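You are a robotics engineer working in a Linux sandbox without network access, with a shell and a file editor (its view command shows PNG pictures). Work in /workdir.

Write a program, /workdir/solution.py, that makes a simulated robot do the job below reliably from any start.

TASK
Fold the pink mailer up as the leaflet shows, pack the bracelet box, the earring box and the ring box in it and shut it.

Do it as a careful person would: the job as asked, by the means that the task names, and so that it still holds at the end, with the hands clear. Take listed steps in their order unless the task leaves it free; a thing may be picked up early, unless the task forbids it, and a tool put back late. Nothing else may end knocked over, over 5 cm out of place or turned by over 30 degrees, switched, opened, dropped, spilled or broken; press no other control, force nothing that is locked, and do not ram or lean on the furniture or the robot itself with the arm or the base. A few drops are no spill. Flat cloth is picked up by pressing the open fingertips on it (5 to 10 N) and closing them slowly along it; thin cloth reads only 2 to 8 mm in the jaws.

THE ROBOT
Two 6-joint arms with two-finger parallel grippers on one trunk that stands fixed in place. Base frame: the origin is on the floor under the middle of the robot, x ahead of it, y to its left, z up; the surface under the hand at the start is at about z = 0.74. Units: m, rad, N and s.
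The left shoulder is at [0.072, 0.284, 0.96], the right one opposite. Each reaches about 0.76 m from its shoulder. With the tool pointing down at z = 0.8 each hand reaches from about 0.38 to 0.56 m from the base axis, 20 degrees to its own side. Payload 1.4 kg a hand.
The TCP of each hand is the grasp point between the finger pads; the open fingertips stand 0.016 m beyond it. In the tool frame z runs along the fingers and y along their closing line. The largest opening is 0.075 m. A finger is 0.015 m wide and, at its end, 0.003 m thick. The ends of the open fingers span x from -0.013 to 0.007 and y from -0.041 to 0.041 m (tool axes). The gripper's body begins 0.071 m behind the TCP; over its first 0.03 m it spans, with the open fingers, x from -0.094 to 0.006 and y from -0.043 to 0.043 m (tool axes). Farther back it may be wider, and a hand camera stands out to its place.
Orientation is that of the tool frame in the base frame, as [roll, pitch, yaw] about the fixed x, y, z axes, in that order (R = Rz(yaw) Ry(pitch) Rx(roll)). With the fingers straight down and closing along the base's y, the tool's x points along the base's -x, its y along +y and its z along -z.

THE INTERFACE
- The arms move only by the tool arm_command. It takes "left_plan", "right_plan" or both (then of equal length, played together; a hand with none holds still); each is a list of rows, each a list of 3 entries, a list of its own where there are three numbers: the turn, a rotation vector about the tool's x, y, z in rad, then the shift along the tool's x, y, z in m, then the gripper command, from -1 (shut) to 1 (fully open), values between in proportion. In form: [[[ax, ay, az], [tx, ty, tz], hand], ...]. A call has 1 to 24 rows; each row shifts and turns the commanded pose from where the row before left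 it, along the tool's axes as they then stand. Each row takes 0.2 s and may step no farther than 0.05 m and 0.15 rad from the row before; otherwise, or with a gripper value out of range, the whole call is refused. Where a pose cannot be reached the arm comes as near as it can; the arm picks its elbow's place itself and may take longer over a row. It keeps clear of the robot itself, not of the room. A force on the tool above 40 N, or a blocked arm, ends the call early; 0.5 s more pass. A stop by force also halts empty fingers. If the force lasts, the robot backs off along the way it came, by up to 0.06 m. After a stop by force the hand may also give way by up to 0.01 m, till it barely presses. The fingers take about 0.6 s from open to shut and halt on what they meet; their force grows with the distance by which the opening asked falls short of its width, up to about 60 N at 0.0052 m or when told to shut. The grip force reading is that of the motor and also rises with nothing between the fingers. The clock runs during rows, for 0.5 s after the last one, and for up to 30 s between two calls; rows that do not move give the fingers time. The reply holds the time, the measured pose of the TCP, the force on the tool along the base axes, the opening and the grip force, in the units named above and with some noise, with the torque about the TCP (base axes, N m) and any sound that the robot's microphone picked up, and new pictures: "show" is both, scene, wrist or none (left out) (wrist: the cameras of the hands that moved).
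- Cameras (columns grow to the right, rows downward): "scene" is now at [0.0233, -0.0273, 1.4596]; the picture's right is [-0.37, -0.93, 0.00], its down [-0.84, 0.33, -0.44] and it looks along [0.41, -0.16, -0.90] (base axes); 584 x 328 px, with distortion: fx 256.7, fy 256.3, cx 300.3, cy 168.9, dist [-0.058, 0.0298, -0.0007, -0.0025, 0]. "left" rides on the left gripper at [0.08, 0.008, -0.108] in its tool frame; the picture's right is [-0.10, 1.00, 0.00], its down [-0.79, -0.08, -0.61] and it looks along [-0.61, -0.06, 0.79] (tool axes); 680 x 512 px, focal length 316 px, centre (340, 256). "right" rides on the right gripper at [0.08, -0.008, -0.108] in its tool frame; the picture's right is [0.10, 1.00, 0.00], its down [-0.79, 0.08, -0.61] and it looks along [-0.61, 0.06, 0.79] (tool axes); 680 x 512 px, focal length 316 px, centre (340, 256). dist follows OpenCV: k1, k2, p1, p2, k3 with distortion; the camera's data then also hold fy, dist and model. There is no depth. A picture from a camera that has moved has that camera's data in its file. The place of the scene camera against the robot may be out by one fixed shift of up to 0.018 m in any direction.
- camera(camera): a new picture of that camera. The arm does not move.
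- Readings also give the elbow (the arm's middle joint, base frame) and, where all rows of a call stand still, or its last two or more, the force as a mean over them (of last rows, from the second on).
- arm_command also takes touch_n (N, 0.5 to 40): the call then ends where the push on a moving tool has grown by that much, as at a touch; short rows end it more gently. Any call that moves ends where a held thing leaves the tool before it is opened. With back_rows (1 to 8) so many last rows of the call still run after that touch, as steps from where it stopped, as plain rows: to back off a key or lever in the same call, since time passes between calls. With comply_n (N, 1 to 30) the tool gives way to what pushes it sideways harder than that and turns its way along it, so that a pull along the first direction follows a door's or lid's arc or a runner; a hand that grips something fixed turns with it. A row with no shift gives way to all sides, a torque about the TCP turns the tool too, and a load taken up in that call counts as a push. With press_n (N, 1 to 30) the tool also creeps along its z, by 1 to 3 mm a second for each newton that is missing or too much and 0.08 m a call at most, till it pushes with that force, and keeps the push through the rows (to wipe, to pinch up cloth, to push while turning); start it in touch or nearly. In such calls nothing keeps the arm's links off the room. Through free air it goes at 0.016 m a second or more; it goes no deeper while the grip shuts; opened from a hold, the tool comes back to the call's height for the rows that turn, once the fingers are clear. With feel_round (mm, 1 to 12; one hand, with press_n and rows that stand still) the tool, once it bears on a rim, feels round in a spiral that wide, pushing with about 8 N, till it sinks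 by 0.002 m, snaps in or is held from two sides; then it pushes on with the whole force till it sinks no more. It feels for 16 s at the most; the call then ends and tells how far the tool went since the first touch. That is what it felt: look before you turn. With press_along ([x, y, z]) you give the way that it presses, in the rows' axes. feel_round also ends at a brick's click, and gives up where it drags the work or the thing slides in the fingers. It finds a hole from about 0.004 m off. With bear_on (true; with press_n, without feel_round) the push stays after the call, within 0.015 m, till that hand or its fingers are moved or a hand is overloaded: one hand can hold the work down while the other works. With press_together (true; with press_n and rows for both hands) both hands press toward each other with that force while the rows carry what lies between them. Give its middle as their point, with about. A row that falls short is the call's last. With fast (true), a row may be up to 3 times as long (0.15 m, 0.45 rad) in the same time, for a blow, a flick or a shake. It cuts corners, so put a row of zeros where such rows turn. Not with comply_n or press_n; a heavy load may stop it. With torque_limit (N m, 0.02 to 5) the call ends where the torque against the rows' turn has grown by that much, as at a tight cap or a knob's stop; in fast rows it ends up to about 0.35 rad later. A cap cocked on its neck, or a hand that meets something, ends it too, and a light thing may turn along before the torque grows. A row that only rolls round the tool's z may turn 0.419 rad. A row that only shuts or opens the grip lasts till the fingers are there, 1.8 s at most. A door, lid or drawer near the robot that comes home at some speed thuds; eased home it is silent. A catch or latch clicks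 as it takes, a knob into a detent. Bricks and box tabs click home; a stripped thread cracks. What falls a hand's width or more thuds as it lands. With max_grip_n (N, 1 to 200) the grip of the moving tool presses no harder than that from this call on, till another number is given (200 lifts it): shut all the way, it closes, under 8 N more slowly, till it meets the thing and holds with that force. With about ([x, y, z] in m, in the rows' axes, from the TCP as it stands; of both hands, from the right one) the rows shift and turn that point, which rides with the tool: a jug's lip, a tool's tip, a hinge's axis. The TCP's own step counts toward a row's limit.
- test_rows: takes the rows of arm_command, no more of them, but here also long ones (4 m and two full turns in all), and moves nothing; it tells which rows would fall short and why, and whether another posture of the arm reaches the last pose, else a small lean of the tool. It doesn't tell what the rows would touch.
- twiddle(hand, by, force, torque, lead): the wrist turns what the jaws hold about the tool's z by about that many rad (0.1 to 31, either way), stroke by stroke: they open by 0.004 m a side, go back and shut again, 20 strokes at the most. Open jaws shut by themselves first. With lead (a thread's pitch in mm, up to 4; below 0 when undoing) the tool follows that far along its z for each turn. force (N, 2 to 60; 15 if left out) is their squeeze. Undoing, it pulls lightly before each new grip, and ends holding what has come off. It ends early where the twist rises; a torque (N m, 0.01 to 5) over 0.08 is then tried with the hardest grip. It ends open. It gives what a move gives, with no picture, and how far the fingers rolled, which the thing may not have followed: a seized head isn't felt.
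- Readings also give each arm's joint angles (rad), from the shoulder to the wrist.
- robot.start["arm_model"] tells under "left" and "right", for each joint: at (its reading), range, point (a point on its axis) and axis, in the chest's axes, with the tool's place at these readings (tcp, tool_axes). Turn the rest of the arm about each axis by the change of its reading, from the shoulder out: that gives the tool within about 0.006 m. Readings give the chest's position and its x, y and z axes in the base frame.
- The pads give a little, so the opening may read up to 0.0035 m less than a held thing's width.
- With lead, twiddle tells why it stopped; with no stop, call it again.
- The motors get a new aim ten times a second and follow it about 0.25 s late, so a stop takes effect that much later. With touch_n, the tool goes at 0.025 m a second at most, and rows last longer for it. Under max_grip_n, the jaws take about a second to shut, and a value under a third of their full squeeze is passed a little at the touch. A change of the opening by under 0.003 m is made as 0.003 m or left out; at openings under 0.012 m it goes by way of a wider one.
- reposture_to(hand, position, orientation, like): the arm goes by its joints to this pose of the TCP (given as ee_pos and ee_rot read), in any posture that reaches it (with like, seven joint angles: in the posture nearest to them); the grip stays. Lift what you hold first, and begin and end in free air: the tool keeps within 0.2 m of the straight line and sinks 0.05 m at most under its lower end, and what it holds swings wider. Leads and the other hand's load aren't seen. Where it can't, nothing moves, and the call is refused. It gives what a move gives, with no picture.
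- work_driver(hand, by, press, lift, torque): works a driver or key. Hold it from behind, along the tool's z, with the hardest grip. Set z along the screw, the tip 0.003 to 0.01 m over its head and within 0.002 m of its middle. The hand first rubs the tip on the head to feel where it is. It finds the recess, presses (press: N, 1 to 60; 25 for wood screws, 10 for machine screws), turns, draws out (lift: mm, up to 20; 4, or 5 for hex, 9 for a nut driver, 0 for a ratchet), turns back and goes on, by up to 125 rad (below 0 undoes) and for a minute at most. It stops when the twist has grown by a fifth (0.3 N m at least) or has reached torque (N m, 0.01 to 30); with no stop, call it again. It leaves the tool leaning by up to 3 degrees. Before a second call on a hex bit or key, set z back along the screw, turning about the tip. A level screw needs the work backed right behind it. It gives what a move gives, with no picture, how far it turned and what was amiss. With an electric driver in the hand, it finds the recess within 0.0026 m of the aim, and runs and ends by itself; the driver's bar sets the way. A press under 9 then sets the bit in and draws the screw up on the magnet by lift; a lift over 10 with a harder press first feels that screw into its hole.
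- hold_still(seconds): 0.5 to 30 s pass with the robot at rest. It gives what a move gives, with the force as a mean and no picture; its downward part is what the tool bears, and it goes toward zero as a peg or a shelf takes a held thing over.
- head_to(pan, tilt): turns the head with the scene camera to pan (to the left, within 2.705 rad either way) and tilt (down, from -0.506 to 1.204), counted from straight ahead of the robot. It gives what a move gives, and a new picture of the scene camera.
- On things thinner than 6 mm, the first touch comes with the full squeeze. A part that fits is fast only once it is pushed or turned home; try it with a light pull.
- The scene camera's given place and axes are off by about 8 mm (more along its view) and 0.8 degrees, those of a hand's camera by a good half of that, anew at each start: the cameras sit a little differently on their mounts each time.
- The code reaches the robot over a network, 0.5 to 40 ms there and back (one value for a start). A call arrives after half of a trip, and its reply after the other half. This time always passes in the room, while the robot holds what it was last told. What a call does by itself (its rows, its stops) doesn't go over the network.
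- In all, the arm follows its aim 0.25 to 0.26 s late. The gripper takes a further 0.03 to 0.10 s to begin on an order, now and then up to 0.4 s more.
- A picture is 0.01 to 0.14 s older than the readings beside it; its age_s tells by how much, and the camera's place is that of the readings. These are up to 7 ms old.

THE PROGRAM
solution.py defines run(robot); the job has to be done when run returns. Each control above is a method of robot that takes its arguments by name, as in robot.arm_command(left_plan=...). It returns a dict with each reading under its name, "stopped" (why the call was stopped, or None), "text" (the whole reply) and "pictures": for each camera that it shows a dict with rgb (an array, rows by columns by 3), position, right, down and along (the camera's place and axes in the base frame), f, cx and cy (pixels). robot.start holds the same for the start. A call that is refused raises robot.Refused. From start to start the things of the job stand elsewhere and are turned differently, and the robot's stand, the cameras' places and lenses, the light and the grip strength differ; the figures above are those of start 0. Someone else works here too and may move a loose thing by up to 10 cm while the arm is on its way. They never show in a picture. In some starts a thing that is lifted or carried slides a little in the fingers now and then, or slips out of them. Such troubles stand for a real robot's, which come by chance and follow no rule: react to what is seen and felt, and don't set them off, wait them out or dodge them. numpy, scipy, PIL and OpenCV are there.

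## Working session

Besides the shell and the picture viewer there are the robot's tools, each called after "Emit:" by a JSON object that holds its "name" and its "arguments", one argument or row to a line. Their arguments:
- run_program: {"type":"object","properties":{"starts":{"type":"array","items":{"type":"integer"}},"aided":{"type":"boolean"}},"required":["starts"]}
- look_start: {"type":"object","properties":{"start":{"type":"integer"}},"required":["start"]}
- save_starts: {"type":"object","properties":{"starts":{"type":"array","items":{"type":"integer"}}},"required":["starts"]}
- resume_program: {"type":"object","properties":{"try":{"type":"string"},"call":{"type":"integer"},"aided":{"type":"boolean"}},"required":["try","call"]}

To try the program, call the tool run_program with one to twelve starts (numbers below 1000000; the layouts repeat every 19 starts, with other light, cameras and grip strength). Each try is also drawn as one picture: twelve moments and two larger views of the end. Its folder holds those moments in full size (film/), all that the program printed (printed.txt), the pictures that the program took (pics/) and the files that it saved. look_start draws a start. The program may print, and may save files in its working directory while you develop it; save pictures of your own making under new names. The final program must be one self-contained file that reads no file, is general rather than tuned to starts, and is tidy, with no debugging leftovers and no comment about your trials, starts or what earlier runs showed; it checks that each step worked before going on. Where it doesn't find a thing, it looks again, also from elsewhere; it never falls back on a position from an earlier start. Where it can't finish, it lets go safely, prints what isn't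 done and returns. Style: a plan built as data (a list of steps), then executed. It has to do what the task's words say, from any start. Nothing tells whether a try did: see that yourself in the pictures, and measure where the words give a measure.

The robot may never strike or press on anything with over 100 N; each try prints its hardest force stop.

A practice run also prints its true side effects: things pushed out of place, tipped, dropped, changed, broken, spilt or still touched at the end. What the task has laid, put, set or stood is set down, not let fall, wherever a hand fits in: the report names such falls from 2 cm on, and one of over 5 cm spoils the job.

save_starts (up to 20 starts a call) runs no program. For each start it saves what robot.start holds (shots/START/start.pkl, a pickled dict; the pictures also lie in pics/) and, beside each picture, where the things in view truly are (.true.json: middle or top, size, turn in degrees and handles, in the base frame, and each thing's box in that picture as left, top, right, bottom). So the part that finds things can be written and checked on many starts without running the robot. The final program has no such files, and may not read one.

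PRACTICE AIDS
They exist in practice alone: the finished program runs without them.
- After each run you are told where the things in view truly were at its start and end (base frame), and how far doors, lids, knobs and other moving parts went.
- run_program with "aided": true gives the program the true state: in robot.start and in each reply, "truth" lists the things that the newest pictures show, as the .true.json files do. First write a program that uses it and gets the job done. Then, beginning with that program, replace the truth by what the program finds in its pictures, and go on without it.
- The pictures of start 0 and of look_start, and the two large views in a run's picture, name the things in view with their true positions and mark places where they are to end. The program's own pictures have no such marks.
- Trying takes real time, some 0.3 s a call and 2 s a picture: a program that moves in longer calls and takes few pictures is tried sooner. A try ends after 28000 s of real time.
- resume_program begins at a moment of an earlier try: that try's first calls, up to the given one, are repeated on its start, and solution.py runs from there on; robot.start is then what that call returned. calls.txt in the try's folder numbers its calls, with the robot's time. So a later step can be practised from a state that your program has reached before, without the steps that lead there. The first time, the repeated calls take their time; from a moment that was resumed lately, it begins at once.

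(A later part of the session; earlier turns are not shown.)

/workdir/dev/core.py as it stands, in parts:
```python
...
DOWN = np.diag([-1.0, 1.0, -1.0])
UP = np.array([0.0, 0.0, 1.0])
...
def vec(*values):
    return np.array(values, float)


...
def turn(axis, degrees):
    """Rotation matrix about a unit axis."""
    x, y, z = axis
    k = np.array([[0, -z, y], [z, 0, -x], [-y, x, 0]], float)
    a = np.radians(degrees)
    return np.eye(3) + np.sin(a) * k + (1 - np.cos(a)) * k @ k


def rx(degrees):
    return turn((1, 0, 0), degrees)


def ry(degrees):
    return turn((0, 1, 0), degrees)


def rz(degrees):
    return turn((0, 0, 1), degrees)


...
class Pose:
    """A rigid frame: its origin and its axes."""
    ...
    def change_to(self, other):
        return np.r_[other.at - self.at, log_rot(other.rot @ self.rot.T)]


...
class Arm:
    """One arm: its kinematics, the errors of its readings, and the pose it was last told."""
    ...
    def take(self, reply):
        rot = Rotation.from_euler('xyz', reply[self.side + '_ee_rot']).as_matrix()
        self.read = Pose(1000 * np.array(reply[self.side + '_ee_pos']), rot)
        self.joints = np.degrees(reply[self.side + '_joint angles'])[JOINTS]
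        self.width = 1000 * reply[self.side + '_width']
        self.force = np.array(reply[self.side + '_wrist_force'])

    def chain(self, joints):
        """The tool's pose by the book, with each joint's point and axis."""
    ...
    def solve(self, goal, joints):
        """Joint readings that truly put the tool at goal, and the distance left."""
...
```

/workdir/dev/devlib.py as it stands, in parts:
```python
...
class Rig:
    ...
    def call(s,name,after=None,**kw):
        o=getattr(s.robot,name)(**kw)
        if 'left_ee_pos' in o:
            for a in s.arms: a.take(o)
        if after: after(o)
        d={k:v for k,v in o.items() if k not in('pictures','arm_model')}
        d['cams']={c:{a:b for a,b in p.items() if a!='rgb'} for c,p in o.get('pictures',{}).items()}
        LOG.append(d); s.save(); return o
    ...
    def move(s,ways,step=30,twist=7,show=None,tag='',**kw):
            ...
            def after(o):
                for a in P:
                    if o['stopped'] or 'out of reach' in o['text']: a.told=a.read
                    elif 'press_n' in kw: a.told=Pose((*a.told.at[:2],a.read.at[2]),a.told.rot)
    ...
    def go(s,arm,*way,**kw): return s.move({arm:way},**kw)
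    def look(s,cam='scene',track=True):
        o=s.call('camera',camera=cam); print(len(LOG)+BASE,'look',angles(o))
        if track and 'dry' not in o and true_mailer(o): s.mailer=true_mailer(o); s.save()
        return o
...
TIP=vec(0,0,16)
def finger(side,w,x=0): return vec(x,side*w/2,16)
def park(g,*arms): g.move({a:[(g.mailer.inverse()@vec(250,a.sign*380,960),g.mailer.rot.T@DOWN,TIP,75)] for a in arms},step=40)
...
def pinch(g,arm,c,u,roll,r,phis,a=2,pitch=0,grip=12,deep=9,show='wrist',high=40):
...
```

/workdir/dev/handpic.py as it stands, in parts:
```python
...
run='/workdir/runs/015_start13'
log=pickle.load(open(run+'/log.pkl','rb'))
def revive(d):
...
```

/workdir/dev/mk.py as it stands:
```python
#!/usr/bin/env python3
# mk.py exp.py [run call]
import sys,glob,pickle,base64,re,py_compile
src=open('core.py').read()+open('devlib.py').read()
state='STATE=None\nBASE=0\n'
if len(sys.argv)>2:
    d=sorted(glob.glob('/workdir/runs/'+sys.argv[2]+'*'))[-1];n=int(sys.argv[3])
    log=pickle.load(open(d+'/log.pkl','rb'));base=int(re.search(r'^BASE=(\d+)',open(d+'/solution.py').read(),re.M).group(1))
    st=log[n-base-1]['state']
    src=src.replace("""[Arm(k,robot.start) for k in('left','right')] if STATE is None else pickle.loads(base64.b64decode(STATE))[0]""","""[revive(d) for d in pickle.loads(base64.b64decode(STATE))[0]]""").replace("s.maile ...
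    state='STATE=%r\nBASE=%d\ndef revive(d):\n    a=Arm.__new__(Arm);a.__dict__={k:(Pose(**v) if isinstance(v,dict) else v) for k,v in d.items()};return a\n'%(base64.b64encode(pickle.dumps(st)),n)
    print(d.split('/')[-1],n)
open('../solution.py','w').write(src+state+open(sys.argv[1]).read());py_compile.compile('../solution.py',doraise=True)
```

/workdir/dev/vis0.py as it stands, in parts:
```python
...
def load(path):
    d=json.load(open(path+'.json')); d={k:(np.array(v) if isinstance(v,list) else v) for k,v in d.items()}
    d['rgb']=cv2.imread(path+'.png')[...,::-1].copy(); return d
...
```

Emit:
{"name": "resume_program", "arguments": {
  "try": "013_start13",
  "call": 54,
  "aided": true
}}

```text
start 13: the program ran to its end; ended at 195 s after 16 calls; force stops 0; side effects: order box is still touched; picture: runs/016_start13/film.png
truly, at the start (base frame, m): pink mailer middle [0.421, 0.005, 0.741], turned -97.0 degrees; bracelet box middle [0.419, -0.299, 0.749], turned 132.0 degrees; pink mailer inside top [0.425, 0.005, 0.743], turned -97.0 degrees; earring box middle [0.318, -0.262, 0.749], turned -94.0 degrees; ring box middle [0.395, 0.36, 0.75], turned -80.0 degrees; pink mailer left front ear middle [0.35, 0.129, 0.741], turned to -0.0 degrees (shut 90.0, open 0.0); pink mailer right wall top middle [0.403, -0.152, 0.741], turned to 0.0 degrees (shut 90.0, open 0.0); pink mailer right inner wall middle [0.399, -0.185, 0.741], turned to 0.0 degrees (shut 90.0, open 0.0); pink mailer right outer wall middle [0.407, -0.118, 0.741], turned to -0.0 degrees (shut 90.0, open 0.0); pink mailer right front ear middle [0.323, -0.099, 0.741], turned to -0.0 degrees (shut 90.0, open 0.0); pink mailer front wall middle [0.335, 0.015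, 0.741], turned to 0.0 degrees (shut 90.0, open 0.0); pink mailer left outer wall middle [0.436, 0.128, 0.741], turned to -0.0 degrees (shut 90.0, open 0.0); pink mailer left wall top middle [0.44, 0.162, 0.741], turned to 0.0 degrees (shut 90.0, open 0.0); pink mailer right back ear middle [0.493, -0.119, 0.741], turned to 0.0 degrees (shut 90.0, open 0.0); pink mailer left inner wall middle [0.444, 0.195, 0.741], turned to 0.0 degrees (shut 90.0, open 0.0); pink mailer left back ear middle [0.52, 0.109, 0.741], turned to 0.0 degrees (shut 90.0, open 0.0)
truly, at the end (base frame, m): pink mailer middle [0.394, -0.015, 0.741], turned -83.0 degrees; pink mailer inside top [0.398, -0.014, 0.743], turned -83.0 degrees; ring box middle [0.395, 0.36, 0.75], turned -80.0 degrees; pink mailer front wall middle [0.309, -0.026, 0.75], turned to 15.6 degrees (shut 90.0, open 0.0); pink mailer left outer wall middle [0.378, 0.108, 0.742], turned to 0.5 degrees (shut 90.0, open 0.0); pink mailer left back ear middle [0.464, 0.11, 0.742], turned to 0.1 degrees (shut 90.0, open 0.0); pink mailer back wall middle [0.48, -0.004, 0.741], turned to 0.0 degrees (shut 90.0, open 0.0); pink mailer left wall top middle [0.374, 0.142, 0.742], turned to -0.8 degrees (shut 90.0, open 0.0); pink mailer right front ear middle [0.325, -0.14, 0.749], turned to 0.0 degrees (shut 90.0, open 0.0); pink mailer left inner wall middle [0.37, 0.174, 0.75], turned to 16.2 degrees (shut 90.0, open 0.0); pink mailer left front ear middle [0.295, 0.088, 0.749], turned to 0.0 degrees (shut 90.0, open 0.0); pink mailer left lid wing middle [0.552, 0.111, 0.742], turned to 0.1 degrees (shut 90.0, open 0.0); pink mailer lid middle [0.565, 0.007, 0.742], turned to 0.0 degrees (shut 90.0, open 0.0); pink mailer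 right outer wall middle [0.41, -0.138, 0.742], turned to 0.1 degrees (shut 90.0, open 0.0); pink mailer right back ear middle [0.493, -0.118, 0.742], turned to 0.1 degrees (shut 90.0, open 0.0); pink mailer right wall top middle [0.414, -0.171, 0.742], turned to -1.2 degrees (shut 90.0, open 0.0)
truly, parts that move: pink mailer left front ear turns from 90 (shut) to 0 (open) degrees: -0 at the start, -0 to -0 on the way, 0 at the end; pink mailer right wall top turns from 90 (shut) to 0 (open) degrees: 0 at the start, -1.4 to 0 on the way, -1.2 at the end; pink mailer right inner wall turns from 90 (shut) to 0 (open) degrees: 0 at the start, 0 to 11.2 on the way, 11.2 at the end; pink mailer right outer wall turns from 90 (shut) to 0 (open) degrees: -0 at the start, -0 to 0.1 on the way, 0.1 at the end; pink mailer right front ear turns from 90 (shut) to 0 (open) degrees: -0 at the start, -0 to -0 on the way, 0 at the end; pink mailer front wall turns from 90 (shut) to 0 (open) degrees: 0 at the start, 0 to 38.9 on the way, 15.6 at the end; pink mailer left outer wall turns from 90 (shut) to 0 (open) degrees: -0 at the start, -0 to 0.5 on the way, 0.5 at the end; pink mailer left wall top turns from 90 (shut) to 0 (open) degrees: 0 at the start, -0.8 to 0 on the way, -0.8 at the end
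57 under r[-115.6  -34.7    1.8] e[-5.4  0.3  0.6] F[-2 -4  2] w75.0 Li=16 f=11 M372,-2,741 -5 t0 
58 to60 r[-90.7 -43.   36.2] e[-8.3 -8.  -6.9] F[-3 -4 -5] w75.0 Li=16 b=2 f=34 M378,-6,743 -2 t2 
59 back r[-106.2  -34.    11.3] e[0.1 1.  0.7] F[-3 -4  1] w75.0 Li=16 f=15 M378,-6,741 -2 t0 
60 to90 r[-68.5 -48.3  44.1] e[-10.4 -13.3  -6.4] F[-4 -2 -5] w75.0 Li=16 b=3 f=39 M394,-14,744 7 t3 
61 back r[-99.7 -33.7  22. ] e[0.9 1.3 1.2] F[-1 -4  1] w75.0 Li=16 f=16 M394,-15,741 7 t0 
62 to120 r[-34.2 -36.8  45.3] e[-0.8 -1.8  0.6] F[-3 -4  2] w75.0 Li=16 f=16 M394,-15,741 7 t0 
63 back r[-89.8 -34.1  38.3] e[-0.6  0.9  0.2] F[ 1 -1  2] w75.0 Li=16 f=16 M394,-15,741 7 t0 
64 to150 r[-15.7 -35.5  28.2] e[-0.7 -0.5  0.9] F[-2 -3  2] w75.0 Li=16 f=16 M394,-15,741 7 t0 
65 back r[-75.5 -33.5  46.7] e[-0.8  1.5 -0.4] F[1 2 0] w75.0 Li=16 f=16 M394,-15,741 7 t0 
66 to170 r[ -9.7 -36.2  12.6] e[-1.1 -1.2  1.1] F[-1 -2  4] w75.0 Li=16 f=16 M394,-15,741 7 t0 
67 back r[-67.6 -33.6  48.5] e[-1.   1.4 -1. ] F[ 1  5 -4] w75.0 Li=16 f=16 M394,-15,741 7 t0 
68  r[-94.9 -33.5  30.6] e[-0.8  1.5  0.7] F[ 1 -5  3] w75.0 Li=16 f=16 M394,-15,741 7 t0 
70 look Li=16 f=16 M394,-15,741 7 t0
```

```bash
cd /workdir/dev; cat >> devlib.py <<'EOF'
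def face(c,u,roll,r,th,w,down=0,pitch=0,off=0):
    u=vec(*u,0);c=vec(*c,1.5-down);k=np.cross(u,UP);d=turn(k,th)@u
    return (c+r*d+off*np.cross(k,d),turn(k,th-90)@rz(roll)@ry(-pitch)@DOWN,TIP,w)
def now(o,name):
    return next((t['now'] for t in o.get('truth',[]) if t['name']=='pink mailer '+name),None)
EOF
cat > e9.py <<'EOF'
def run(robot):
    g=Rig(robot);L,R=g.arms;g.quiet=True
    pinch(g,R,(-82,-89.8),(0,-1),0,51.7,(45,));g.quiet=False;g.look()
    F=lambda r,th,w,**k: face((-82,-89.8),(0,-1),0,r,th,w,**k)
    p=F(65,35,30);g.go(R,(p[0]+50*UP,*p[1:]),F(65,35,30,off=-12),F(28,35,30),tag='in',show='wrist',step=10)
    th=35
    for top in(60,90,120,145):
        g.go(R,F(28,th,0),None,tag='grip',show='wrist')
        g.go(R,*[F(28,a,0,down=3) for a in np.arange(th,top+1,5)],None,tag='to%d'%top,show='wrist')
        o=g.go(R,F(28,top,60),None,None,*[F(28,a,60) for a in np.arange(top,max(top-70,45),-5)],tag='free',show='wrist')
        th=max(40,5*round((now(o,'right front ear') or 40)/5));g.go(R,F(28,th,30))
    g.call('hold_still',seconds=20);g.look('right',False)
    g.go(R,F(90,th,30));park(g,R);g.look()
EOF
./mk.py e9.py 009 15 && ./dry.py 13
```

```text
009_start13 15
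   IK miss right 14 [ 46.1  72.2  54.5  88.  115.4  60.5]
   MARGIN right joint 3 0
   grip 0.0
   IK miss right 9 [ 46.5  66.8  58.2  88.  115.2  60.8]
   IK miss right 35 [ 46.9  65.8  54.3  88.  115.   61.2]
   MARGIN right joint 3 0
21 look 
   IK miss right 43 [ 48.   76.2  40.5  88.  111.9  60.3]
   IK miss right 120 [ 49.   93.2   5.3  88.  113.6  62.6]
   IK miss right 118 [ 49.8  93.6   5.3  88.  115.2  65.3]
   IK miss right 140 [ 50.5  94.1   5.3  88.  116.6  67.7]

dry run lines 27Traceback (most recent call last):
  File "/workdir/dev/./dry.py", line 33, in <module>
    with contextlib.redirect_stdout(buf): G['run'](Robot(int(sys.argv[1])))
                                          ~~~~~~~~^^^^^^^^^^^^^^^^^^^^^^^^^
  File "/workdir/solution.py", line 434, in run
    g.go(R,*[F(28,a,0,down=3) for a in np.arange(th,top+1,5)],None,tag='to%d'%top,show='wrist')
    ~~~~^^^^^^^^^^^^^^^^^^^^^^^^^^^^^^^^^^^^^^^^^^^^^^^^^^^^^^^^^^^^^^^^^^^^^^^^^^^^^^^^^^^^^^^
  File "/workdir/solution.py", line 372, in go
    def go(s,arm,*way,**kw): return s.move({arm:way},**kw)
                                    ~~~~~~^^^^^^^^^^^^^^^^
  File "/workdir/solution.py", line 363, in move
    o=s.call('arm_command',after,**args); ex=extra(o)
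  File "/workdir/solution.py", line 319, in call
    o=getattr(s.robot,name)(**kw)
  File "/workdir/dev/./dry.py", line 23, in arm_command
    assert np.linalg.norm(a)<=.15 and np.linalg.norm(t)<=.05 and abs(g)<=1,(a,t,g)
           ^^^^^^^^^^^^^^^^^^^^^^^^^^^^^^^^^^^^^^^^^^^^^^^^^^^^^^^^^^^^^^^
AssertionError: ([-0.2466845522475592, -0.17324929328088745, 0.1497882701146297], [-0.04576029111961646, 0.0767270584482589, -0.013843146702127569], -1.0)
```

```bash
cd /workdir/dev; sed -i 's/51.7,(45,))/51.7,(35,),pitch=10)/; s/for top in(60,90,120,145)/for top in(60,90,125)/; s/0,r,th,w,\*\*k)$/0,r,th,w,pitch=15,**k)/' e9.py; ./mk.py e9.py 009 15 && ./dry.py 13
```

```text
009_start13 15
dry run lines 21
```

Emit:
{"name": "resume_program", "arguments": {
  "try": "009_start13",
  "call": 15,
  "aided": true
}}

```text
start 13: the program ran to its end; ended at 116 s after 24 calls; force stops 0; side effects: none; picture: runs/017_start13/film.png
truly, at the start (base frame, m): pink mailer middle [0.421, 0.005, 0.741], turned -97.0 degrees; bracelet box middle [0.419, -0.299, 0.749], turned 132.0 degrees; pink mailer inside top [0.425, 0.005, 0.743], turned -97.0 degrees; earring box middle [0.318, -0.262, 0.749], turned -94.0 degrees; ring box middle [0.395, 0.36, 0.75], turned -80.0 degrees; pink mailer left front ear middle [0.35, 0.129, 0.741], turned to -0.0 degrees (shut 90.0, open 0.0); pink mailer right wall top middle [0.403, -0.152, 0.741], turned to 0.0 degrees (shut 90.0, open 0.0); pink mailer right inner wall middle [0.399, -0.185, 0.741], turned to 0.0 degrees (shut 90.0, open 0.0); pink mailer right outer wall middle [0.407, -0.118, 0.741], turned to -0.0 degrees (shut 90.0, open 0.0); pink mailer right front ear middle [0.323, -0.099, 0.741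], turned to -0.0 degrees (shut 90.0, open 0.0); pink mailer front wall middle [0.335, 0.015, 0.741], turned to 0.0 degrees (shut 90.0, open 0.0); pink mailer left outer wall middle [0.436, 0.128, 0.741], turned to -0.0 degrees (shut 90.0, open 0.0); pink mailer left wall top middle [0.44, 0.162, 0.741], turned to 0.0 degrees (shut 90.0, open 0.0); pink mailer right back ear middle [0.493, -0.119, 0.741], turned to 0.0 degrees (shut 90.0, open 0.0); pink mailer left inner wall middle [0.444, 0.195, 0.741], turned to 0.0 degrees (shut 90.0, open 0.0); pink mailer left back ear middle [0.52, 0.109, 0.741], turned to 0.0 degrees (shut 90.0, open 0.0)
truly, at the end (base frame, m): pink mailer middle [0.426, 0.033, 0.742], turned -99.0 degrees; bracelet box middle [0.419, -0.299, 0.749], turned 132.0 degrees; pink mailer inside top [0.43, 0.033, 0.743], turned -99.0 degrees; earring box middle [0.318, -0.262, 0.749], turned -94.0 degrees; ring box middle [0.395, 0.36, 0.75], turned -80.0 degrees; pink mailer left front ear middle [0.358, 0.16, 0.742], turned to 0.7 degrees (shut 90.0, open 0.0); pink mailer right inner wall middle [0.397, -0.156, 0.742], turned to 0.1 degrees (shut 90.0, open 0.0); pink mailer left inner wall middle [0.454, 0.222, 0.742], turned to 0.1 degrees (shut 90.0, open 0.0); pink mailer left wall top middle [0.449, 0.189, 0.742], turned to 0.1 degrees (shut 90.0, open 0.0); pink mailer right wall top middle [0.402, -0.123, 0.742], turned to 0.1 degrees (shut 90.0, open 0.0); pink mailer left outer wall middle [0.444, 0.156, 0.742], turned to -0.0 degrees (shut 90.0, open 0.0); pink mailer right front ear middle [0.324, -0.066, 0.749], turned to 18.4 degrees (shut 90.0, open 0.0); pink mailer right outer wall middle [0.407, -0.089, 0.742], turned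 to 0.0 degrees (shut 90.0, open 0.0); pink mailer front wall middle [0.34, 0.046, 0.742], turned to -0.0 degrees (shut 90.0, open 0.0); polishing cloth middle [0.618, -0.475, 0.758], its own corners [[0.526, -0.42, 0.751], [0.524, -0.488, 0.747], [0.695, -0.509, 0.741], [0.71, -0.409, 0.742]], 27% lying open; pink mailer right back ear middle [0.493, -0.093, 0.742], turned to 0.1 degrees (shut 90.0, open 0.0)
truly, parts that move: pink mailer left front ear turns from 90 (shut) to 0 (open) degrees: -0 at the start, -0 to 0.7 on the way, 0.7 at the end; pink mailer right wall top turns from 90 (shut) to 0 (open) degrees: 0 at the start, 0 to 0.1 on the way, 0.1 at the end; pink mailer right inner wall turns from 90 (shut) to 0 (open) degrees: 0 at the start, 0 to 0.1 on the way, 0.1 at the end; pink mailer right outer wall turns from 90 (shut) to 0 (open) degrees: -0 at the start, -0 to 0.3 on the way, 0 at the end; pink mailer right front ear turns from 90 (shut) to 0 (open) degrees: -0 at the start, -0 to 54 on the way, 18.4 at the end; pink mailer front wall turns from 90 (shut) to 0 (open) degrees: 0 at the start, -0.4 to 0 on the way, -0 at the end; pink mailer left outer wall turns from 90 (shut) to 0 (open) degrees: -0 at the start, -0.1 to -0 on the way, -0 at the end; pink mailer left wall top turns from 90 (shut) to 0 (open) degrees: 0 at the start, 0 to 0.1 on the way, 0.1 at the end
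   grip 8.7
   grip 10.3
21 look Rfe=11 M421,5,742 -6 t0
22 in r[ -84.8 -113.    17.2] e[-2.8 -0.3 -0.3] F[-1 -2  4] w29.7 Rfe=14 M422,10,742 -8 t0 
23 grip r[ -83.6 -109.7   22.4] e[-1.6  3.   4.8] F[ 0 -1  3] w2.1 Rfe=32 M423,16,742 -8 t0 
24 to60 r[-83.5 -90.9  33.2] e[-1.5 12.9 10.5] F[ 0 -6  9] w2.1 Rfe=54 M424,26,742 -7 t0 
25 free r[ -81.8 -108.4   22.9] e[ 0.2 -0.6 -0.1] F[0 1 3] w60.0 Rfe=24 M425,31,742 -8 t0 
26  r[ -81.2 -112.1   19. ] e[ 0.8 -0.8 -0.4] F[1 0 4] w30.0  
27 grip r[ -81.6 -112.1   18.2] e[ 0.4 -0.9 -1.2] F[0 1 4] w0.0 Rfe=18 M425,31,742 -8 t0 
28 to90 r[-82.4 -88.8  26.9] e[-0.4  1.   0.4] F[-1 -4  1] w0.0 Rfe=18 M426,33,742 -8 t0 
29 free r[ -81.8 -108.    22.9] e[ 0.2 -0.2 -0.1] F[0 0 4] w60.0 Rfe=18 M426,33,742 -8 t0 
30  r[ -82.  -111.4   19. ] e[ 0.  -0.1 -0.5] F[0 0 3] w30.0  
31 grip r[ -82.4 -111.8   18.9] e[-0.4 -0.5 -0.6] F[-1 -1  3] w0.0 Rfe=18 M426,33,742 -8 t0 
32 to125 r[-83.  -72.3  21.1] e[-1.   1.5 -0.3] F[-3 -5  0] w0.0 Rfe=18 M426,33,742 -9 t0 
33 free r[ -82.2 -103.9   25.8] e[-0.2 -0.1  0. ] F[2 0 0] w60.0 Rfe=18 M426,33,742 -9 t0 
34  r[ -81.9 -111.9   19. ] e[ 0.1 -0.6 -0.5] F[2 1 4] w30.0  
36 look Rfe=18 M426,33,742 -9 t0
37  r[ -83.1 -158.9   57.9] e[-1.1 -0.1 -1.4] F[ 0  1 -4] w30.0  
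38  r[-128.5 -399.6  217.7] e[-0.8  1.3 -2.3] F[-3  2 -2] w75.0  
39 look Rfe=18 M426,33,742 -9 t0
```

```bash
cd /workdir/dev; cat > e10.py <<'EOF'
def run(robot):
    g=Rig(robot);L,R=g.arms;g.quiet=True
    def P(a,r=40,off=-3): return (face((-82,-89.8),(0,-1),0,r,a,0,off=off)[0],rx(np.interp(a,(60,150),(50,20)))@ry(-10)@DOWN,TIP,0)
    H=ry(-10)@rx(-30)@DOWN
    g.move({L:[((-80,-10,50),H,TIP,0),((-80,-10,8),H,TIP,0)],R:[((-82,-165,60),*P(0)[1:]),((-82,-160,4),*P(0)[1:])]})
    g.go(L,((-80,-10,-5),None,TIP,0),step=3);g.quiet=False
    g.go(R,((-82,-132,4),*P(0)[1:]),step=5,tag='under',show='wrist')
    last=20
    for top,low in((70,20),(90,30),(120,50),(150,70),(180,80)):
        g.go(R,*[P(a) for a in np.arange(last,top+1,10)],step=10,tag='to%d'%top,show='wrist')
        g.go(R,*[P(a) for a in np.arange(top,low-1,-10)],step=10,tag='back',show='wrist');last=low
    g.call('hold_still',seconds=20);g.look('right',False)
EOF
./mk.py e10.py 017 39 && ./dry.py 13
```

```text
017_start13 39
dry run lines 13
```

Emit:
{"name": "resume_program", "arguments": {
  "try": "017_start13",
  "call": 39,
  "aided": true
}}

```text
start 13: the program ran to its end; ended at 167 s after 15 calls; force stops 0; side effects: order box front is still touched; picture: runs/018_start13/film.png
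truly, at the start (base frame, m): pink mailer middle [0.421, 0.005, 0.741], turned -97.0 degrees; bracelet box middle [0.419, -0.299, 0.749], turned 132.0 degrees; pink mailer inside top [0.425, 0.005, 0.743], turned -97.0 degrees; earring box middle [0.318, -0.262, 0.749], turned -94.0 degrees; ring box middle [0.395, 0.36, 0.75], turned -80.0 degrees; pink mailer left front ear middle [0.35, 0.129, 0.741], turned to -0.0 degrees (shut 90.0, open 0.0); pink mailer right wall top middle [0.403, -0.152, 0.741], turned to 0.0 degrees (shut 90.0, open 0.0); pink mailer right inner wall middle [0.399, -0.185, 0.741], turned to 0.0 degrees (shut 90.0, open 0.0); pink mailer right outer wall middle [0.407, -0.118, 0.741], turned to -0.0 degrees (shut 90.0, open 0.0); pink mailer right front ear middle [0.323, -0.099, 0.741], turned to -0.0 degrees (shut 90.0, open 0.0); pink mailer front wall middle [0.335, 0.015, 0.741], turned to 0.0 degrees (shut 90.0, open 0.0); pink mailer left outer wall middle [0.436, 0.128, 0.741], turned to -0.0 degrees (shut 90.0, open 0.0); pink mailer left wall top middle [0.44, 0.162, 0.741], turned to 0.0 degrees (shut 90.0, open 0.0); pink mailer right back ear middle [0.493, -0.119, 0.741], turned to 0.0 degrees (shut 90.0, open 0.0); pink mailer left inner wall middle [0.444, 0.195, 0.741], turned to 0.0 degrees (shut 90.0, open 0.0); pink mailer left back ear middle [0.52, 0.109, 0.741], turned to 0.0 degrees (shut 90.0, open 0.0)
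truly, at the end (base frame, m): pink mailer middle [0.426, 0.029, 0.742], turned -98.0 degrees; pink mailer inside top [0.43, 0.028, 0.743], turned -98.0 degrees; earring box middle [0.318, -0.262, 0.749], turned -94.0 degrees; ring box middle [0.395, 0.36, 0.75], turned -80.0 degrees; pink mailer front wall middle [0.34, 0.041, 0.741], turned to 0.0 degrees (shut 90.0, open 0.0); pink mailer right front ear middle [0.328, -0.048, 0.766], turned to 90.6 degrees (shut 90.0, open 0.0); pink mailer right outer wall middle [0.408, -0.094, 0.742], turned to 0.0 degrees (shut 90.0, open 0.0); pink mailer right wall top middle [0.403, -0.128, 0.742], turned to 0.1 degrees (shut 90.0, open 0.0); pink mailer left front ear middle [0.358, 0.155, 0.742], turned to 0.7 degrees (shut 90.0, open 0.0); pink mailer right inner wall middle [0.398, -0.16, 0.742], turned to 0.1 degrees (shut 90.0, open 0.0); pink mailer left outer wall middle [0.444, 0.151, 0.742], turned to 0.0 degrees (shut 90.0, open 0.0); pink mailer back wall middle [0.512, 0.016, 0.742], turned to -0.0 degrees (shut 90.0, open 0.0); pink mailer left wall top middle [0.449, 0.185, 0.742], turned to 0.1 degrees (shut 90.0, open 0.0); pink mailer right back ear middle [0.494, -0.098, 0.742], turned to 0.1 degrees (shut 90.0, open 0.0); pink mailer left back ear middle [0.527, 0.13, 0.742], turned to 0.1 degrees (shut 90.0, open 0.0); pink mailer left inner wall middle [0.454, 0.218, 0.742], turned to 0.1 degrees (shut 90.0, open 0.0)
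truly, parts that move: pink mailer left front ear turns from 90 (shut) to 0 (open) degrees: -0 at the start, -0 to 0.7 on the way, 0.7 at the end; pink mailer right wall top turns from 90 (shut) to 0 (open) degrees: 0 at the start, 0 to 0.1 on the way, 0.1 at the end; pink mailer right inner wall turns from 90 (shut) to 0 (open) degrees: 0 at the start, 0 to 0.1 on the way, 0.1 at the end; pink mailer right outer wall turns from 90 (shut) to 0 (open) degrees: -0 at the start, -0 to 0.3 on the way, 0 at the end; pink mailer right front ear turns from 90 (shut) to 0 (open) degrees: -0 at the start, -0 to 172 on the way, 90.6 at the end; pink mailer front wall turns from 90 (shut) to 0 (open) degrees: 0 at the start, -0.4 to 0 on the way, 0 at the end; pink mailer left outer wall turns from 90 (shut) to 0 (open) degrees: -0 at the start, -0.1 to -0 on the way, 0 at the end; pink mailer left wall top turns from 90 (shut) to 0 (open) degrees: 0 at the start, 0 to 0.1 on the way, 0.1 at the end
42 under r[ -84.4 -132.4    4.7] e[-2.4 -0.4  0.7] F[-1 -2  3] w0.0 Rfe=22 M426,29,742 -8 t0 
43 to70 r[ -84.4 -108.7   34.3] e[-2.4 -2.4 -3.8] F[ 0 -2 -7] w0.0 Rfe=68 M426,29,742 -8 t0 
44 back r[ -82.3 -128.5   11.7] e[-0.3 -0.  -0.6] F[0 0 4] w0.0 Rfe=32 M426,29,742 -8 t0 
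45 to90 r[-84.  -94.9  38.8] e[-2.  -2.1 -2.7] F[-1 -1 -4] w0.0 Rfe=91 M426,29,742 -8 t0 
46 back r[ -82.6 -126.4   18.7] e[-0.6 -0.5 -0.2] F[1 1 4] w0.0 Rfe=44 M426,29,742 -8 t0 
47 to120 r[-83.5 -74.2  36.9] e[-1.5 -1.8 -0.7] F[-3 -5  3] w0.0 Rfe=122 M426,29,742 -8 t0 
48 back r[ -82.3 -117.5   29.7] e[-0.3  0.4 -0.5] F[-1  0  4] w0.0 Rfe=61 M426,29,742 -8 t0 
49 to150 r[-83.6 -58.   24.9] e[-1.6 -1.3  0.8] F[-3 -4  1] w0.0 Rfe=149 M426,29,742 -8 t0 
50 back r[ -82.9 -106.9   37.4] e[-0.9 -0.6 -0.6] F[1 1 1] w0.0 Rfe=77 M426,29,742 -8 t0 
51 to180 r[-83.7 -51.8   8.3] e[-1.7 -2.   3.8] F[-2 -9 14] w0.0 Rfe=172 M426,29,741 -8 t0 
52 back r[ -82.8 -100.6   39.7] e[-0.8 -0.9 -0.7] F[ 2  2 -2] w0.0 Rfe=91 M426,29,742 -8 t0 
54 look Rfe=91 M426,29,742 -8 t0
```

```bash
cd /workdir/dev; cat > stiff.py <<'EOF'
import pickle,glob,numpy as np
from core import *
np.set_printoptions(precision=2,suppress=True,linewidth=200)
def revive(d):
    a=Arm.__new__(Arm);a.__dict__={k:(Pose(**v) if isinstance(v,dict) else v) for k,v in d.items()};return a
def book_ik(a,goal,q):
    for _ in range(20):
        b,P,A=a.chain(q);gap=b.change_to(goal)*(1,1,1,3,3,3)
        J=np.r_[np.radians(np.cross(A,b.at-P)).T,3*A.T];q=q+np.linalg.solve(J,gap)
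    return q
D=[];T=[]
for r in['010','011','012','013','014','016','017','018']:
    for d in pickle.load(open(glob.glob(f'/workdir/runs/{r}*')[0]+'/log.pkl','rb')):
        if 'left_torque' not in d or 'out of reach' in d['text'] or d['stopped']: continue
        for s in d['state'][0]:
            a=revive(s);qc=book_ik(a,a.told,a.joints);qr=book_ik(a,a.read,a.joints);b,P,A=a.chain(a.joints)
            F=np.array(d[a.side+'_wrist_force']);M=np.array(d[a.side+'_torque'])
            D.append(qc-qr);T.append(-(np.cross(A,(b.at-P)/1e3)@F+A@M))
D=np.array(D);T=np.array(T)
for j in range(6):
    k,c=np.polyfit(D[:,j],T[:,j],1);print(j,'kp %.1f Nm/rad'%np.degrees(k),'c %.2f'%c,'res %.2f'%np.std(T[:,j]-k*D[:,j]-c),'dq pct',np.percentile(D[:,j],[0,10,50,90,100]),'tau',np.percentile(T[:,j],[0,10,50,90,100]))
EOF
python stiff.py
```

```text
0 kp 107.4 Nm/rad c 0.19 res 0.50 dq pct [-0.34 -0.24  0.05  0.29  0.41] tau [-1.56 -0.26  0.12  1.09  2.35]
1 kp 316.3 Nm/rad c 0.10 res 1.28 dq pct [-0.46 -0.1   0.19  0.67  1.15] tau [-2.27 -0.4   0.42  4.86  8.03]
2 kp 107.2 Nm/rad c 0.34 res 1.02 dq pct [-0.85 -0.41  0.09  0.68  0.98] tau [-2.74 -1.13  0.22  2.06  3.97]
3 kp 20.8 Nm/rad c -0.13 res 0.54 dq pct [-3.21 -1.35  0.05  0.65  3.35] tau [-2.19 -0.99 -0.07  0.38  1.61]
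4 kp 16.8 Nm/rad c 0.02 res 0.22 dq pct [-0.98 -0.42  0.17  1.7   4.45] tau [-0.68 -0.24  0.07  0.57  1.05]
5 kp 10.1 Nm/rad c -0.02 res 0.10 dq pct [-1.78 -0.53 -0.21  0.34  1.12] tau [-0.33 -0.2  -0.03  0.11  0.36]
```

```bash
cd /workdir/dev; cat >> devlib.py <<'EOF'
KJ=vec(100,200,100,20,17,10)
def load(g,a):
    """force at the tool point from the joints' lag, mailer axes"""
    q=a.joints.copy()
    for _ in range(6):
        b,P,A=a.chain(q);q=q+np.linalg.solve(np.r_[np.radians(np.cross(A,b.at-P)).T,A.T],b.change_to(a.told))
    b,P,A=a.chain(a.joints);J=np.cross(A,(b@g.tips[a][0]-P)/1e3);tau=KJ*np.radians(q-a.joints);W=1/vec(1,2,1.5,.2,.15,.1)
    return g.mailer.rot.T@np.linalg.lstsq(J*W[:,None],tau*W,rcond=None)[0]
EOF
cat > e7.py <<'EOF'
def arc(h,r,a,y,out,off=0):  # hinge x, radius, fold angle, lateral, direction
    c,s=np.cos(np.radians(a)),np.sin(np.radians(a))
    return vec(h+out*(r*c+off*s),y,1.5+r*s-off*c)
def run(robot):
    g=Rig(robot);L,R=g.arms
    T=lambda phi: ry(-phi)@rz(90)@DOWN
    B=finger(1,75);H=ry(-10)@rx(-15)@DOWN;g.quiet=True
    g.move({L:[((10,60,50),H,TIP,0),((10,60,8),H,TIP,0)],R:[((-100,-35,80),T(10),B,75),((-124,-35,25),T(15),B,75),((-124,-35,1),T(15),B,75)]})
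    g.quiet=False;g.go(L,((10,60,-12),None,TIP,0),step=3);print(load(g,L))
    C=B-(0,0,11)
    def P(a): return (arc(-56.6,np.interp(a,(11,50,70),(52,55,58)),a,-35,-1,1.5),T(np.interp(a,(11,50),(15,35))),C,75)
    g.go(R,P(11),step=3,tag='under',show='wrist');print(load(g,R))
    last=11
    for top in(30,50,70,90,110,130,150,170):
        g.go(R,*[P(a) for a in np.linspace(last,top,4)[1:]],step=10,tag='to%d'%top,show='wrist');last=top;print(load(g,R))
    for top in(150,130,110,90,70):
        g.go(R,*[P(a) for a in np.linspace(last,top,4)[1:]],step=10,tag='to%d'%top,show='wrist');last=top;print(load(g,R))
EOF
./mk.py e7.py 013 54 && ./dry.py 13
```

```text
013_start13 54
dry run lines 31
```

Emit:
{"name": "resume_program", "arguments": {
  "try": "013_start13",
  "call": 54,
  "aided": true
}}

```text
start 13: the program ran to its end; ended at 162 s after 16 calls; force stops 0; side effects: order box is still touched; order box front is still touched; picture: runs/019_start13/film.png
truly, at the start (base frame, m): pink mailer middle [0.421, 0.005, 0.741], turned -97.0 degrees; bracelet box middle [0.419, -0.299, 0.749], turned 132.0 degrees; pink mailer inside top [0.425, 0.005, 0.743], turned -97.0 degrees; earring box middle [0.318, -0.262, 0.749], turned -94.0 degrees; ring box middle [0.395, 0.36, 0.75], turned -80.0 degrees; pink mailer left front ear middle [0.35, 0.129, 0.741], turned to -0.0 degrees (shut 90.0, open 0.0); pink mailer right wall top middle [0.403, -0.152, 0.741], turned to 0.0 degrees (shut 90.0, open 0.0); pink mailer right inner wall middle [0.399, -0.185, 0.741], turned to 0.0 degrees (shut 90.0, open 0.0); pink mailer right outer wall middle [0.407, -0.118, 0.741], turned to -0.0 degrees (shut 90.0, open 0.0); pink mailer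 right front ear middle [0.323, -0.099, 0.741], turned to -0.0 degrees (shut 90.0, open 0.0); pink mailer front wall middle [0.335, 0.015, 0.741], turned to 0.0 degrees (shut 90.0, open 0.0); pink mailer left outer wall middle [0.436, 0.128, 0.741], turned to -0.0 degrees (shut 90.0, open 0.0); pink mailer left wall top middle [0.44, 0.162, 0.741], turned to 0.0 degrees (shut 90.0, open 0.0); pink mailer right back ear middle [0.493, -0.119, 0.741], turned to 0.0 degrees (shut 90.0, open 0.0); pink mailer left inner wall middle [0.444, 0.195, 0.741], turned to 0.0 degrees (shut 90.0, open 0.0); pink mailer left back ear middle [0.52, 0.109, 0.741], turned to 0.0 degrees (shut 90.0, open 0.0)
truly, at the end (base frame, m): pink mailer middle [0.382, -0.008, 0.741], turned -89.0 degrees; pink mailer inside top [0.386, -0.008, 0.743], turned -89.0 degrees; ring box middle [0.395, 0.36, 0.75], turned -80.0 degrees; pink mailer front wall middle [0.314, -0.009, 0.769], turned to 66.7 degrees (shut 90.0, open 0.0); pink mailer left outer wall middle [0.38, 0.116, 0.742], turned to 0.1 degrees (shut 90.0, open 0.0); pink mailer left front ear middle [0.313, 0.105, 0.768], turned to 0.0 degrees (shut 90.0, open 0.0); pink mailer left back ear middle [0.466, 0.108, 0.742], turned to 0.1 degrees (shut 90.0, open 0.0); pink mailer left wall top middle [0.38, 0.149, 0.742], turned to -0.8 degrees (shut 90.0, open 0.0); pink mailer back wall middle [0.469, -0.007, 0.741], turned to 0.0 degrees (shut 90.0, open 0.0); pink mailer right front ear middle [0.316, -0.124, 0.768], turned to 0.0 degrees (shut 90.0, open 0.0); pink mailer left inner wall middle [0.379, 0.182, 0.75], turned to 16.2 degrees (shut 90.0, open 0.0); pink mailer right outer wall middle [0.384, -0.132, 0.742], turned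 to 0.1 degrees (shut 90.0, open 0.0); pink mailer left lid wing middle [0.554, 0.099, 0.742], turned to 0.1 degrees (shut 90.0, open 0.0); pink mailer lid middle [0.555, -0.006, 0.742], turned to -0.0 degrees (shut 90.0, open 0.0); pink mailer right back ear middle [0.47, -0.122, 0.742], turned to 0.1 degrees (shut 90.0, open 0.0); pink mailer right lid wing middle [0.557, -0.11, 0.742], turned to 0.2 degrees (shut 90.0, open 0.0)
truly, parts that move: pink mailer left front ear turns from 90 (shut) to 0 (open) degrees: -0 at the start, -0 to -0 on the way, 0 at the end; pink mailer right wall top turns from 90 (shut) to 0 (open) degrees: 0 at the start, -1.4 to 0 on the way, -1.2 at the end; pink mailer right inner wall turns from 90 (shut) to 0 (open) degrees: 0 at the start, 0 to 11.2 on the way, 11.2 at the end; pink mailer right outer wall turns from 90 (shut) to 0 (open) degrees: -0 at the start, -0 to 0.2 on the way, 0.1 at the end; pink mailer right front ear turns from 90 (shut) to 0 (open) degrees: -0 at the start, -0 to -0 on the way, 0 at the end; pink mailer front wall turns from 90 (shut) to 0 (open) degrees: 0 at the start, 0 to 110.3 on the way, 66.7 at the end; pink mailer left outer wall turns from 90 (shut) to 0 (open) degrees: -0 at the start, -0 to 0.1 on the way, 0.1 at the end; pink mailer left wall top turns from 90 (shut) to 0 (open) degrees: 0 at the start, -0.8 to 0 on the way, -0.8 at the end
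56  l[ 9.8 60.1 -1. ] e[-0.2  0.1 11. ] F[-1  7 31] w0.0  
[  3.8  -5.9 -15.2]
57 under r[-121.3  -35.9   11.5] e[-13.3  -0.9   1.6] F[-7 -1  7] w75.0 Li=16 f=11 M372,-2,741 -5 t0 
[ 5.6 -0.5 -3.9]
58 to30 r[-112.3  -36.4   24. ] e[-8.7 -1.4 -2.9] F[-1  1 -4] w75.0 Li=16 f=21 M372,-2,741 -5 t0 
[3.8 0.1 0.7]
59 to50 r[-104.6  -38.8   37.4] e[-11.5  -3.8  -5.3] F[ 1  4 -5] w75.0 Li=16 f=33 M374,-3,741 -4 t0 
[4.7 1.  2.4]
60 to70 r[-90.6 -43.3  49.5] e[-12.8  -8.3  -6. ] F[-4  2 -5] w75.0 Li=16 f=47 M378,-6,741 -2 t0 
[5.1 1.7 1.6]
61 to90 r[-71.  -43.2  55.3] e[-12.9  -8.2  -4.2] F[-6 -3  0] w75.0 Li=16 f=65 M380,-7,741 -1 t0 
[ 5.9  1.5 -0.2]
62 to110 r[-51.1 -43.3  53.4] e[-12.9  -8.3  -3.1] F[-7 -4  3] w75.0 Li=16 f=85 M382,-8,741 1 t0 
[ 6.9  2.  -1.4]
63 to130 r[-34.5 -41.4  48.6] e[-14.1  -6.4   1.7] F[-5 -4  4] w75.0 Li=16 f=110 M382,-8,741 1 t0 right hand out of reach, approached as far as the arm can: row 3 (row 3: the arm would meet the other arm; short by 0.006 m and 0.
[ 0.2 -0.1 -0.1]
64 to150 r[-34.5 -41.4  48.6] e[-27.4  -6.4  16.8] F[-6 -5  3] w75.0 Li=16 f=110 M382,-8,741 1 t0 right hand out of reach, approached as far as the arm can: row 1 (row 1: the arm would meet the other arm; short by 0.006 m and 0.
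[ 0.2 -0.1 -0.1]
65 to170 r[-34.5 -41.4  48.6] e[-34.8  -6.4  35.6] F[-6 -5  4] w75.0 Li=16 f=110 M382,-8,741 1 t0 right hand out of reach, approached as far as the arm can: row 1 (row 1: the arm would meet the other arm; short by 0.007 m and 0.
[ 0.2 -0.1 -0.1]
66 to150 r[-34.4 -41.4  48.6] e[-27.3  -6.4  16.8] F[-6 -4  4] w75.0 Li=16 f=110 M382,-8,741 1 t0 right hand out of reach, approached as far as the arm can: row 1 (row 1: the arm would meet the other arm; short by 0.009 m and 0.
[ 0.2 -0.1 -0.2]
67 to130 r[-34.4 -41.4  48.6] e[-14.   -6.4   1.7] F[-5 -5  4] w75.0 Li=16 f=110 M382,-8,741 1 t0 right hand out of reach, approached as far as the arm can: row 1 (row 1: the arm would meet the other arm; short by 0.009 m and 0.
[ 0.2 -0.1 -0.2]
68 to110 r[-34.4 -41.4  48.6] e[ 3.7 -6.4 -7.9] F[-5 -5  5] w75.0 Li=16 f=110 M382,-8,741 1 t0 right hand out of reach, approached as far as the arm can: row 1 (row 1: the arm would meet the other arm; short by 0.005 m and 0.
[ 0.2 -0.1 -0.2]
69 to90 r[-53.8 -34.1  56.8] e[ 4.3  0.9 -2.7] F[ 1  3 -2] w75.0 Li=16 f=86 M382,-8,741 1 t0 
[-4.6 -0.9  3.3]
70 to70 r[-71.  -30.9  54. ] e[ 6.8  4.1 -1.5] F[ 2  4 -2] w75.0 Li=16 f=67 M382,-8,741 1 t0 
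[-5.4 -1.5  3.5]
```

```bash
cd /workdir/dev; cat > e11.py <<'EOF'
def arc(h,r,a,y,out,off=0):  # hinge x, radius, fold angle, lateral, direction
    c,s=np.cos(np.radians(a)),np.sin(np.radians(a))
    return vec(h+out*(r*c+off*s),y,1.5+r*s-off*c)
def run(robot):
    g=Rig(robot);L,R=g.arms;g.quiet=True
    T=lambda phi: ry(-phi)@rz(90)@DOWN
    C=finger(1,75)-(0,0,11)
    g.look()
    g.go(R,*[(arc(-56.6,60,a,-35,-1,1.5),T(25),C,75) for a in(80,65,50,35)],((-125,-35,35),T(15),C,75),((-125,-35,90),T(0),C,0),step=10)
    g.look('right');g.quiet=False
    P=lambda a:(arc(-56.6,52,a,-35,-1,-2),T(0),TIP,0)
    g.go(R,P(70))
    for a in(35,30,20):
        g.go(R,P(50),P(a),step=5,tag='to%d'%a,show='wrist');g.go(R,P(50),step=5,tag='free',show='wrist')
    g.go(L,((10,60,60),None,TIP,0))
    for a in(20,10,2):
        g.go(R,P(a),step=5,tag='see%d'%a,show='both')
    g.go(R,P(50),step=5,tag='free',show='wrist')
EOF
./mk.py e11.py 019 62 && ./dry.py 13
```

```text
019_start13 62
dry run lines 15
```

Emit:
{"name": "resume_program", "arguments": {
  "try": "019_start13",
  "call": 62,
  "aided": true
}}

```text
start 13: the program ran to its end; ended at 176 s after 15 calls; force stops 0; side effects: none; picture: runs/020_start13/film.png
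truly, at the start (base frame, m): pink mailer middle [0.421, 0.005, 0.741], turned -97.0 degrees; bracelet box middle [0.419, -0.299, 0.749], turned 132.0 degrees; pink mailer inside top [0.425, 0.005, 0.743], turned -97.0 degrees; earring box middle [0.318, -0.262, 0.749], turned -94.0 degrees; ring box middle [0.395, 0.36, 0.75], turned -80.0 degrees; pink mailer left front ear middle [0.35, 0.129, 0.741], turned to -0.0 degrees (shut 90.0, open 0.0); pink mailer right wall top middle [0.403, -0.152, 0.741], turned to 0.0 degrees (shut 90.0, open 0.0); pink mailer right inner wall middle [0.399, -0.185, 0.741], turned to 0.0 degrees (shut 90.0, open 0.0); pink mailer right outer wall middle [0.407, -0.118, 0.741], turned to -0.0 degrees (shut 90.0, open 0.0); pink mailer right front ear middle [0.323, -0.099, 0.741], turned to -0.0 degrees (shut 90.0, open 0.0); pink mailer front wall middle [0.335, 0.015, 0.741], turned to 0.0 degrees (shut 90.0, open 0.0); pink mailer left outer wall middle [0.436, 0.128, 0.741], turned to -0.0 degrees (shut 90.0, open 0.0); pink mailer left wall top middle [0.44, 0.162, 0.741], turned to 0.0 degrees (shut 90.0, open 0.0); pink mailer right back ear middle [0.493, -0.119, 0.741], turned to 0.0 degrees (shut 90.0, open 0.0); pink mailer left inner wall middle [0.444, 0.195, 0.741], turned to 0.0 degrees (shut 90.0, open 0.0); pink mailer left back ear middle [0.52, 0.109, 0.741], turned to 0.0 degrees (shut 90.0, open 0.0)
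truly, at the end (base frame, m): pink mailer middle [0.374, -0.015, 0.742], turned -92.0 degrees; pink mailer inside top [0.378, -0.015, 0.743], turned -92.0 degrees; earring box middle [0.318, -0.262, 0.749], turned -95.0 degrees; ring box middle [0.395, 0.36, 0.75], turned -80.0 degrees; pink mailer front wall middle [0.292, -0.013, 0.758], turned to 32.5 degrees (shut 90.0, open 0.0); pink mailer right front ear middle [0.29, -0.128, 0.757], turned to 0.0 degrees (shut 90.0, open 0.0); pink mailer left outer wall middle [0.378, 0.109, 0.742], turned to 0.6 degrees (shut 90.0, open 0.0); pink mailer left front ear middle [0.296, 0.102, 0.757], turned to -0.4 degrees (shut 90.0, open 0.0); pink mailer left back ear middle [0.463, 0.097, 0.742], turned to 1.4 degrees (shut 90.0, open 0.0); pink mailer left wall top middle [0.379, 0.142, 0.742], turned to 0.1 degrees (shut 90.0, open 0.0); pink mailer back wall middle [0.461, -0.018, 0.742], turned to -0.1 degrees (shut 90.0, open 0.0); pink mailer right outer wall middle [0.371, -0.139, 0.742], turned to 0.6 degrees (shut 90.0, open 0.0); pink mailer left inner wall middle [0.38, 0.174, 0.751], turned to 16.2 degrees (shut 90.0, open 0.0); pink mailer right inner wall middle [0.369, -0.206, 0.749], turned to 13.3 degrees (shut 90.0, open 0.0); pink mailer left lid wing middle [0.55, 0.084, 0.742], turned to 1.3 degrees (shut 90.0, open 0.0); pink mailer lid middle [0.546, -0.02, 0.742], turned to 0.0 degrees (shut 90.0, open 0.0)
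truly, parts that move: pink mailer left front ear turns from 90 (shut) to 0 (open) degrees: -0 at the start, -0.5 to 0.1 on the way, -0.4 at the end; pink mailer right wall top turns from 90 (shut) to 0 (open) degrees: 0 at the start, -1.4 to 0 on the way, -1.2 at the end; pink mailer right inner wall turns from 90 (shut) to 0 (open) degrees: 0 at the start, 0 to 13.3 on the way, 13.3 at the end; pink mailer right outer wall turns from 90 (shut) to 0 (open) degrees: -0 at the start, -0 to 0.7 on the way, 0.6 at the end; pink mailer right front ear turns from 90 (shut) to 0 (open) degrees: -0 at the start, -0 to -0 on the way, 0 at the end; pink mailer front wall turns from 90 (shut) to 0 (open) degrees: 0 at the start, 0 to 85.4 on the way, 32.5 at the end; pink mailer left outer wall turns from 90 (shut) to 0 (open) degrees: -0 at the start, -0 to 2.5 on the way, 0.6 at the end; pink mailer left wall top turns from 90 (shut) to 0 (open) degrees: 0 at the start, -0.8 to 0.1 on the way, 0.1 at the end
63 look Li=16 Ri=12 f=85 M382,-8,741 1 t0
65 look Lbe=3 Li=16 Lo=2 Lw=2 Ri=12 b=6 f=76 M374,-14,752 -2 t7
66  r[-64.6 -34.   53.7] e[7.9 1.  2.7] F[ 1 -1  3] w2.1  
67 to35 r[-80.6 -37.   46.4] e[17.5 -2.  13.4] F[-1  1 26] w3.6 Li=16 Ri=13 f=68 M373,-15,741 -2 t0 
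68 free r[-75.  -35.5  50.3] e[13.5 -0.5  7.7] F[-2 -2 13] w3.3 Li=16 Ri=13 f=73 M373,-15,741 -2 t0 
69 to30 r[-92.  -36.3  40.3] e[ 8.6 -1.3 11.1] F[-3  3 21] w6.0 Li=16 Ri=13 f=52 M373,-15,741 -2 t0 
70 free r[-87.2 -35.4  46.6] e[ 1.3 -0.4  4. ] F[-3 -2  8] w4.8 Li=16 Ri=13 f=58 M373,-15,741 -2 t0 
71 to20 r[-110.9  -36.2   22.5] e[-6.1 -1.2  1.3] F[-1  0  2] w0.0 Li=16 Ri=13 f=19 M374,-15,741 -2 t0 stopped in row 7 (right hand): the held thing left the tool; the commanded pose is now the measured one
72 free r[-89.8 -34.1  40.9] e[-1.3  0.9 -1.7] F[-1  0 -1] w0.0 Li=16 Ri=13 f=32 M374,-15,741 -2 t0 
73  l[ 8.7 53.  71.1] e[-1.3 -7.  11.1] F[ 1  2 -2] w0.0  
74 see20 r[-101.6  -34.6   24.1] e[3.2 0.4 2.9] F[2 1 2] w0.0 Li=16 Ri=13 f=24 M374,-15,742 -2 t0 
75 see10 r[-101.9  -34.5   24. ] e[ 5.6  0.5 11.5] F[0 0 2] w0.0 Li=16 Ri=13 f=24 M374,-15,742 -2 t0 right hand out of reach, approached as far as the arm can: row 1 (row 1: the arm would meet the other arm; short by 0.005 m and 0.
76 see2 r[-101.9  -34.5   24. ] e[ 6.6  0.5 18.7] F[ 1 -1  2] w0.0 Li=16 Ri=13 f=24 M374,-15,742 -2 t0 right hand out of reach, approached as far as the arm can: row 1 (row 1: the arm would meet the other arm; short by 0.005 m and 0.
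77 free r[-89.9 -35.6  40.6] e[-1.4 -0.6 -2. ] F[ 0  0 -2] w0.0 Li=16 Ri=13 f=32 M374,-15,742 -2 t0
```

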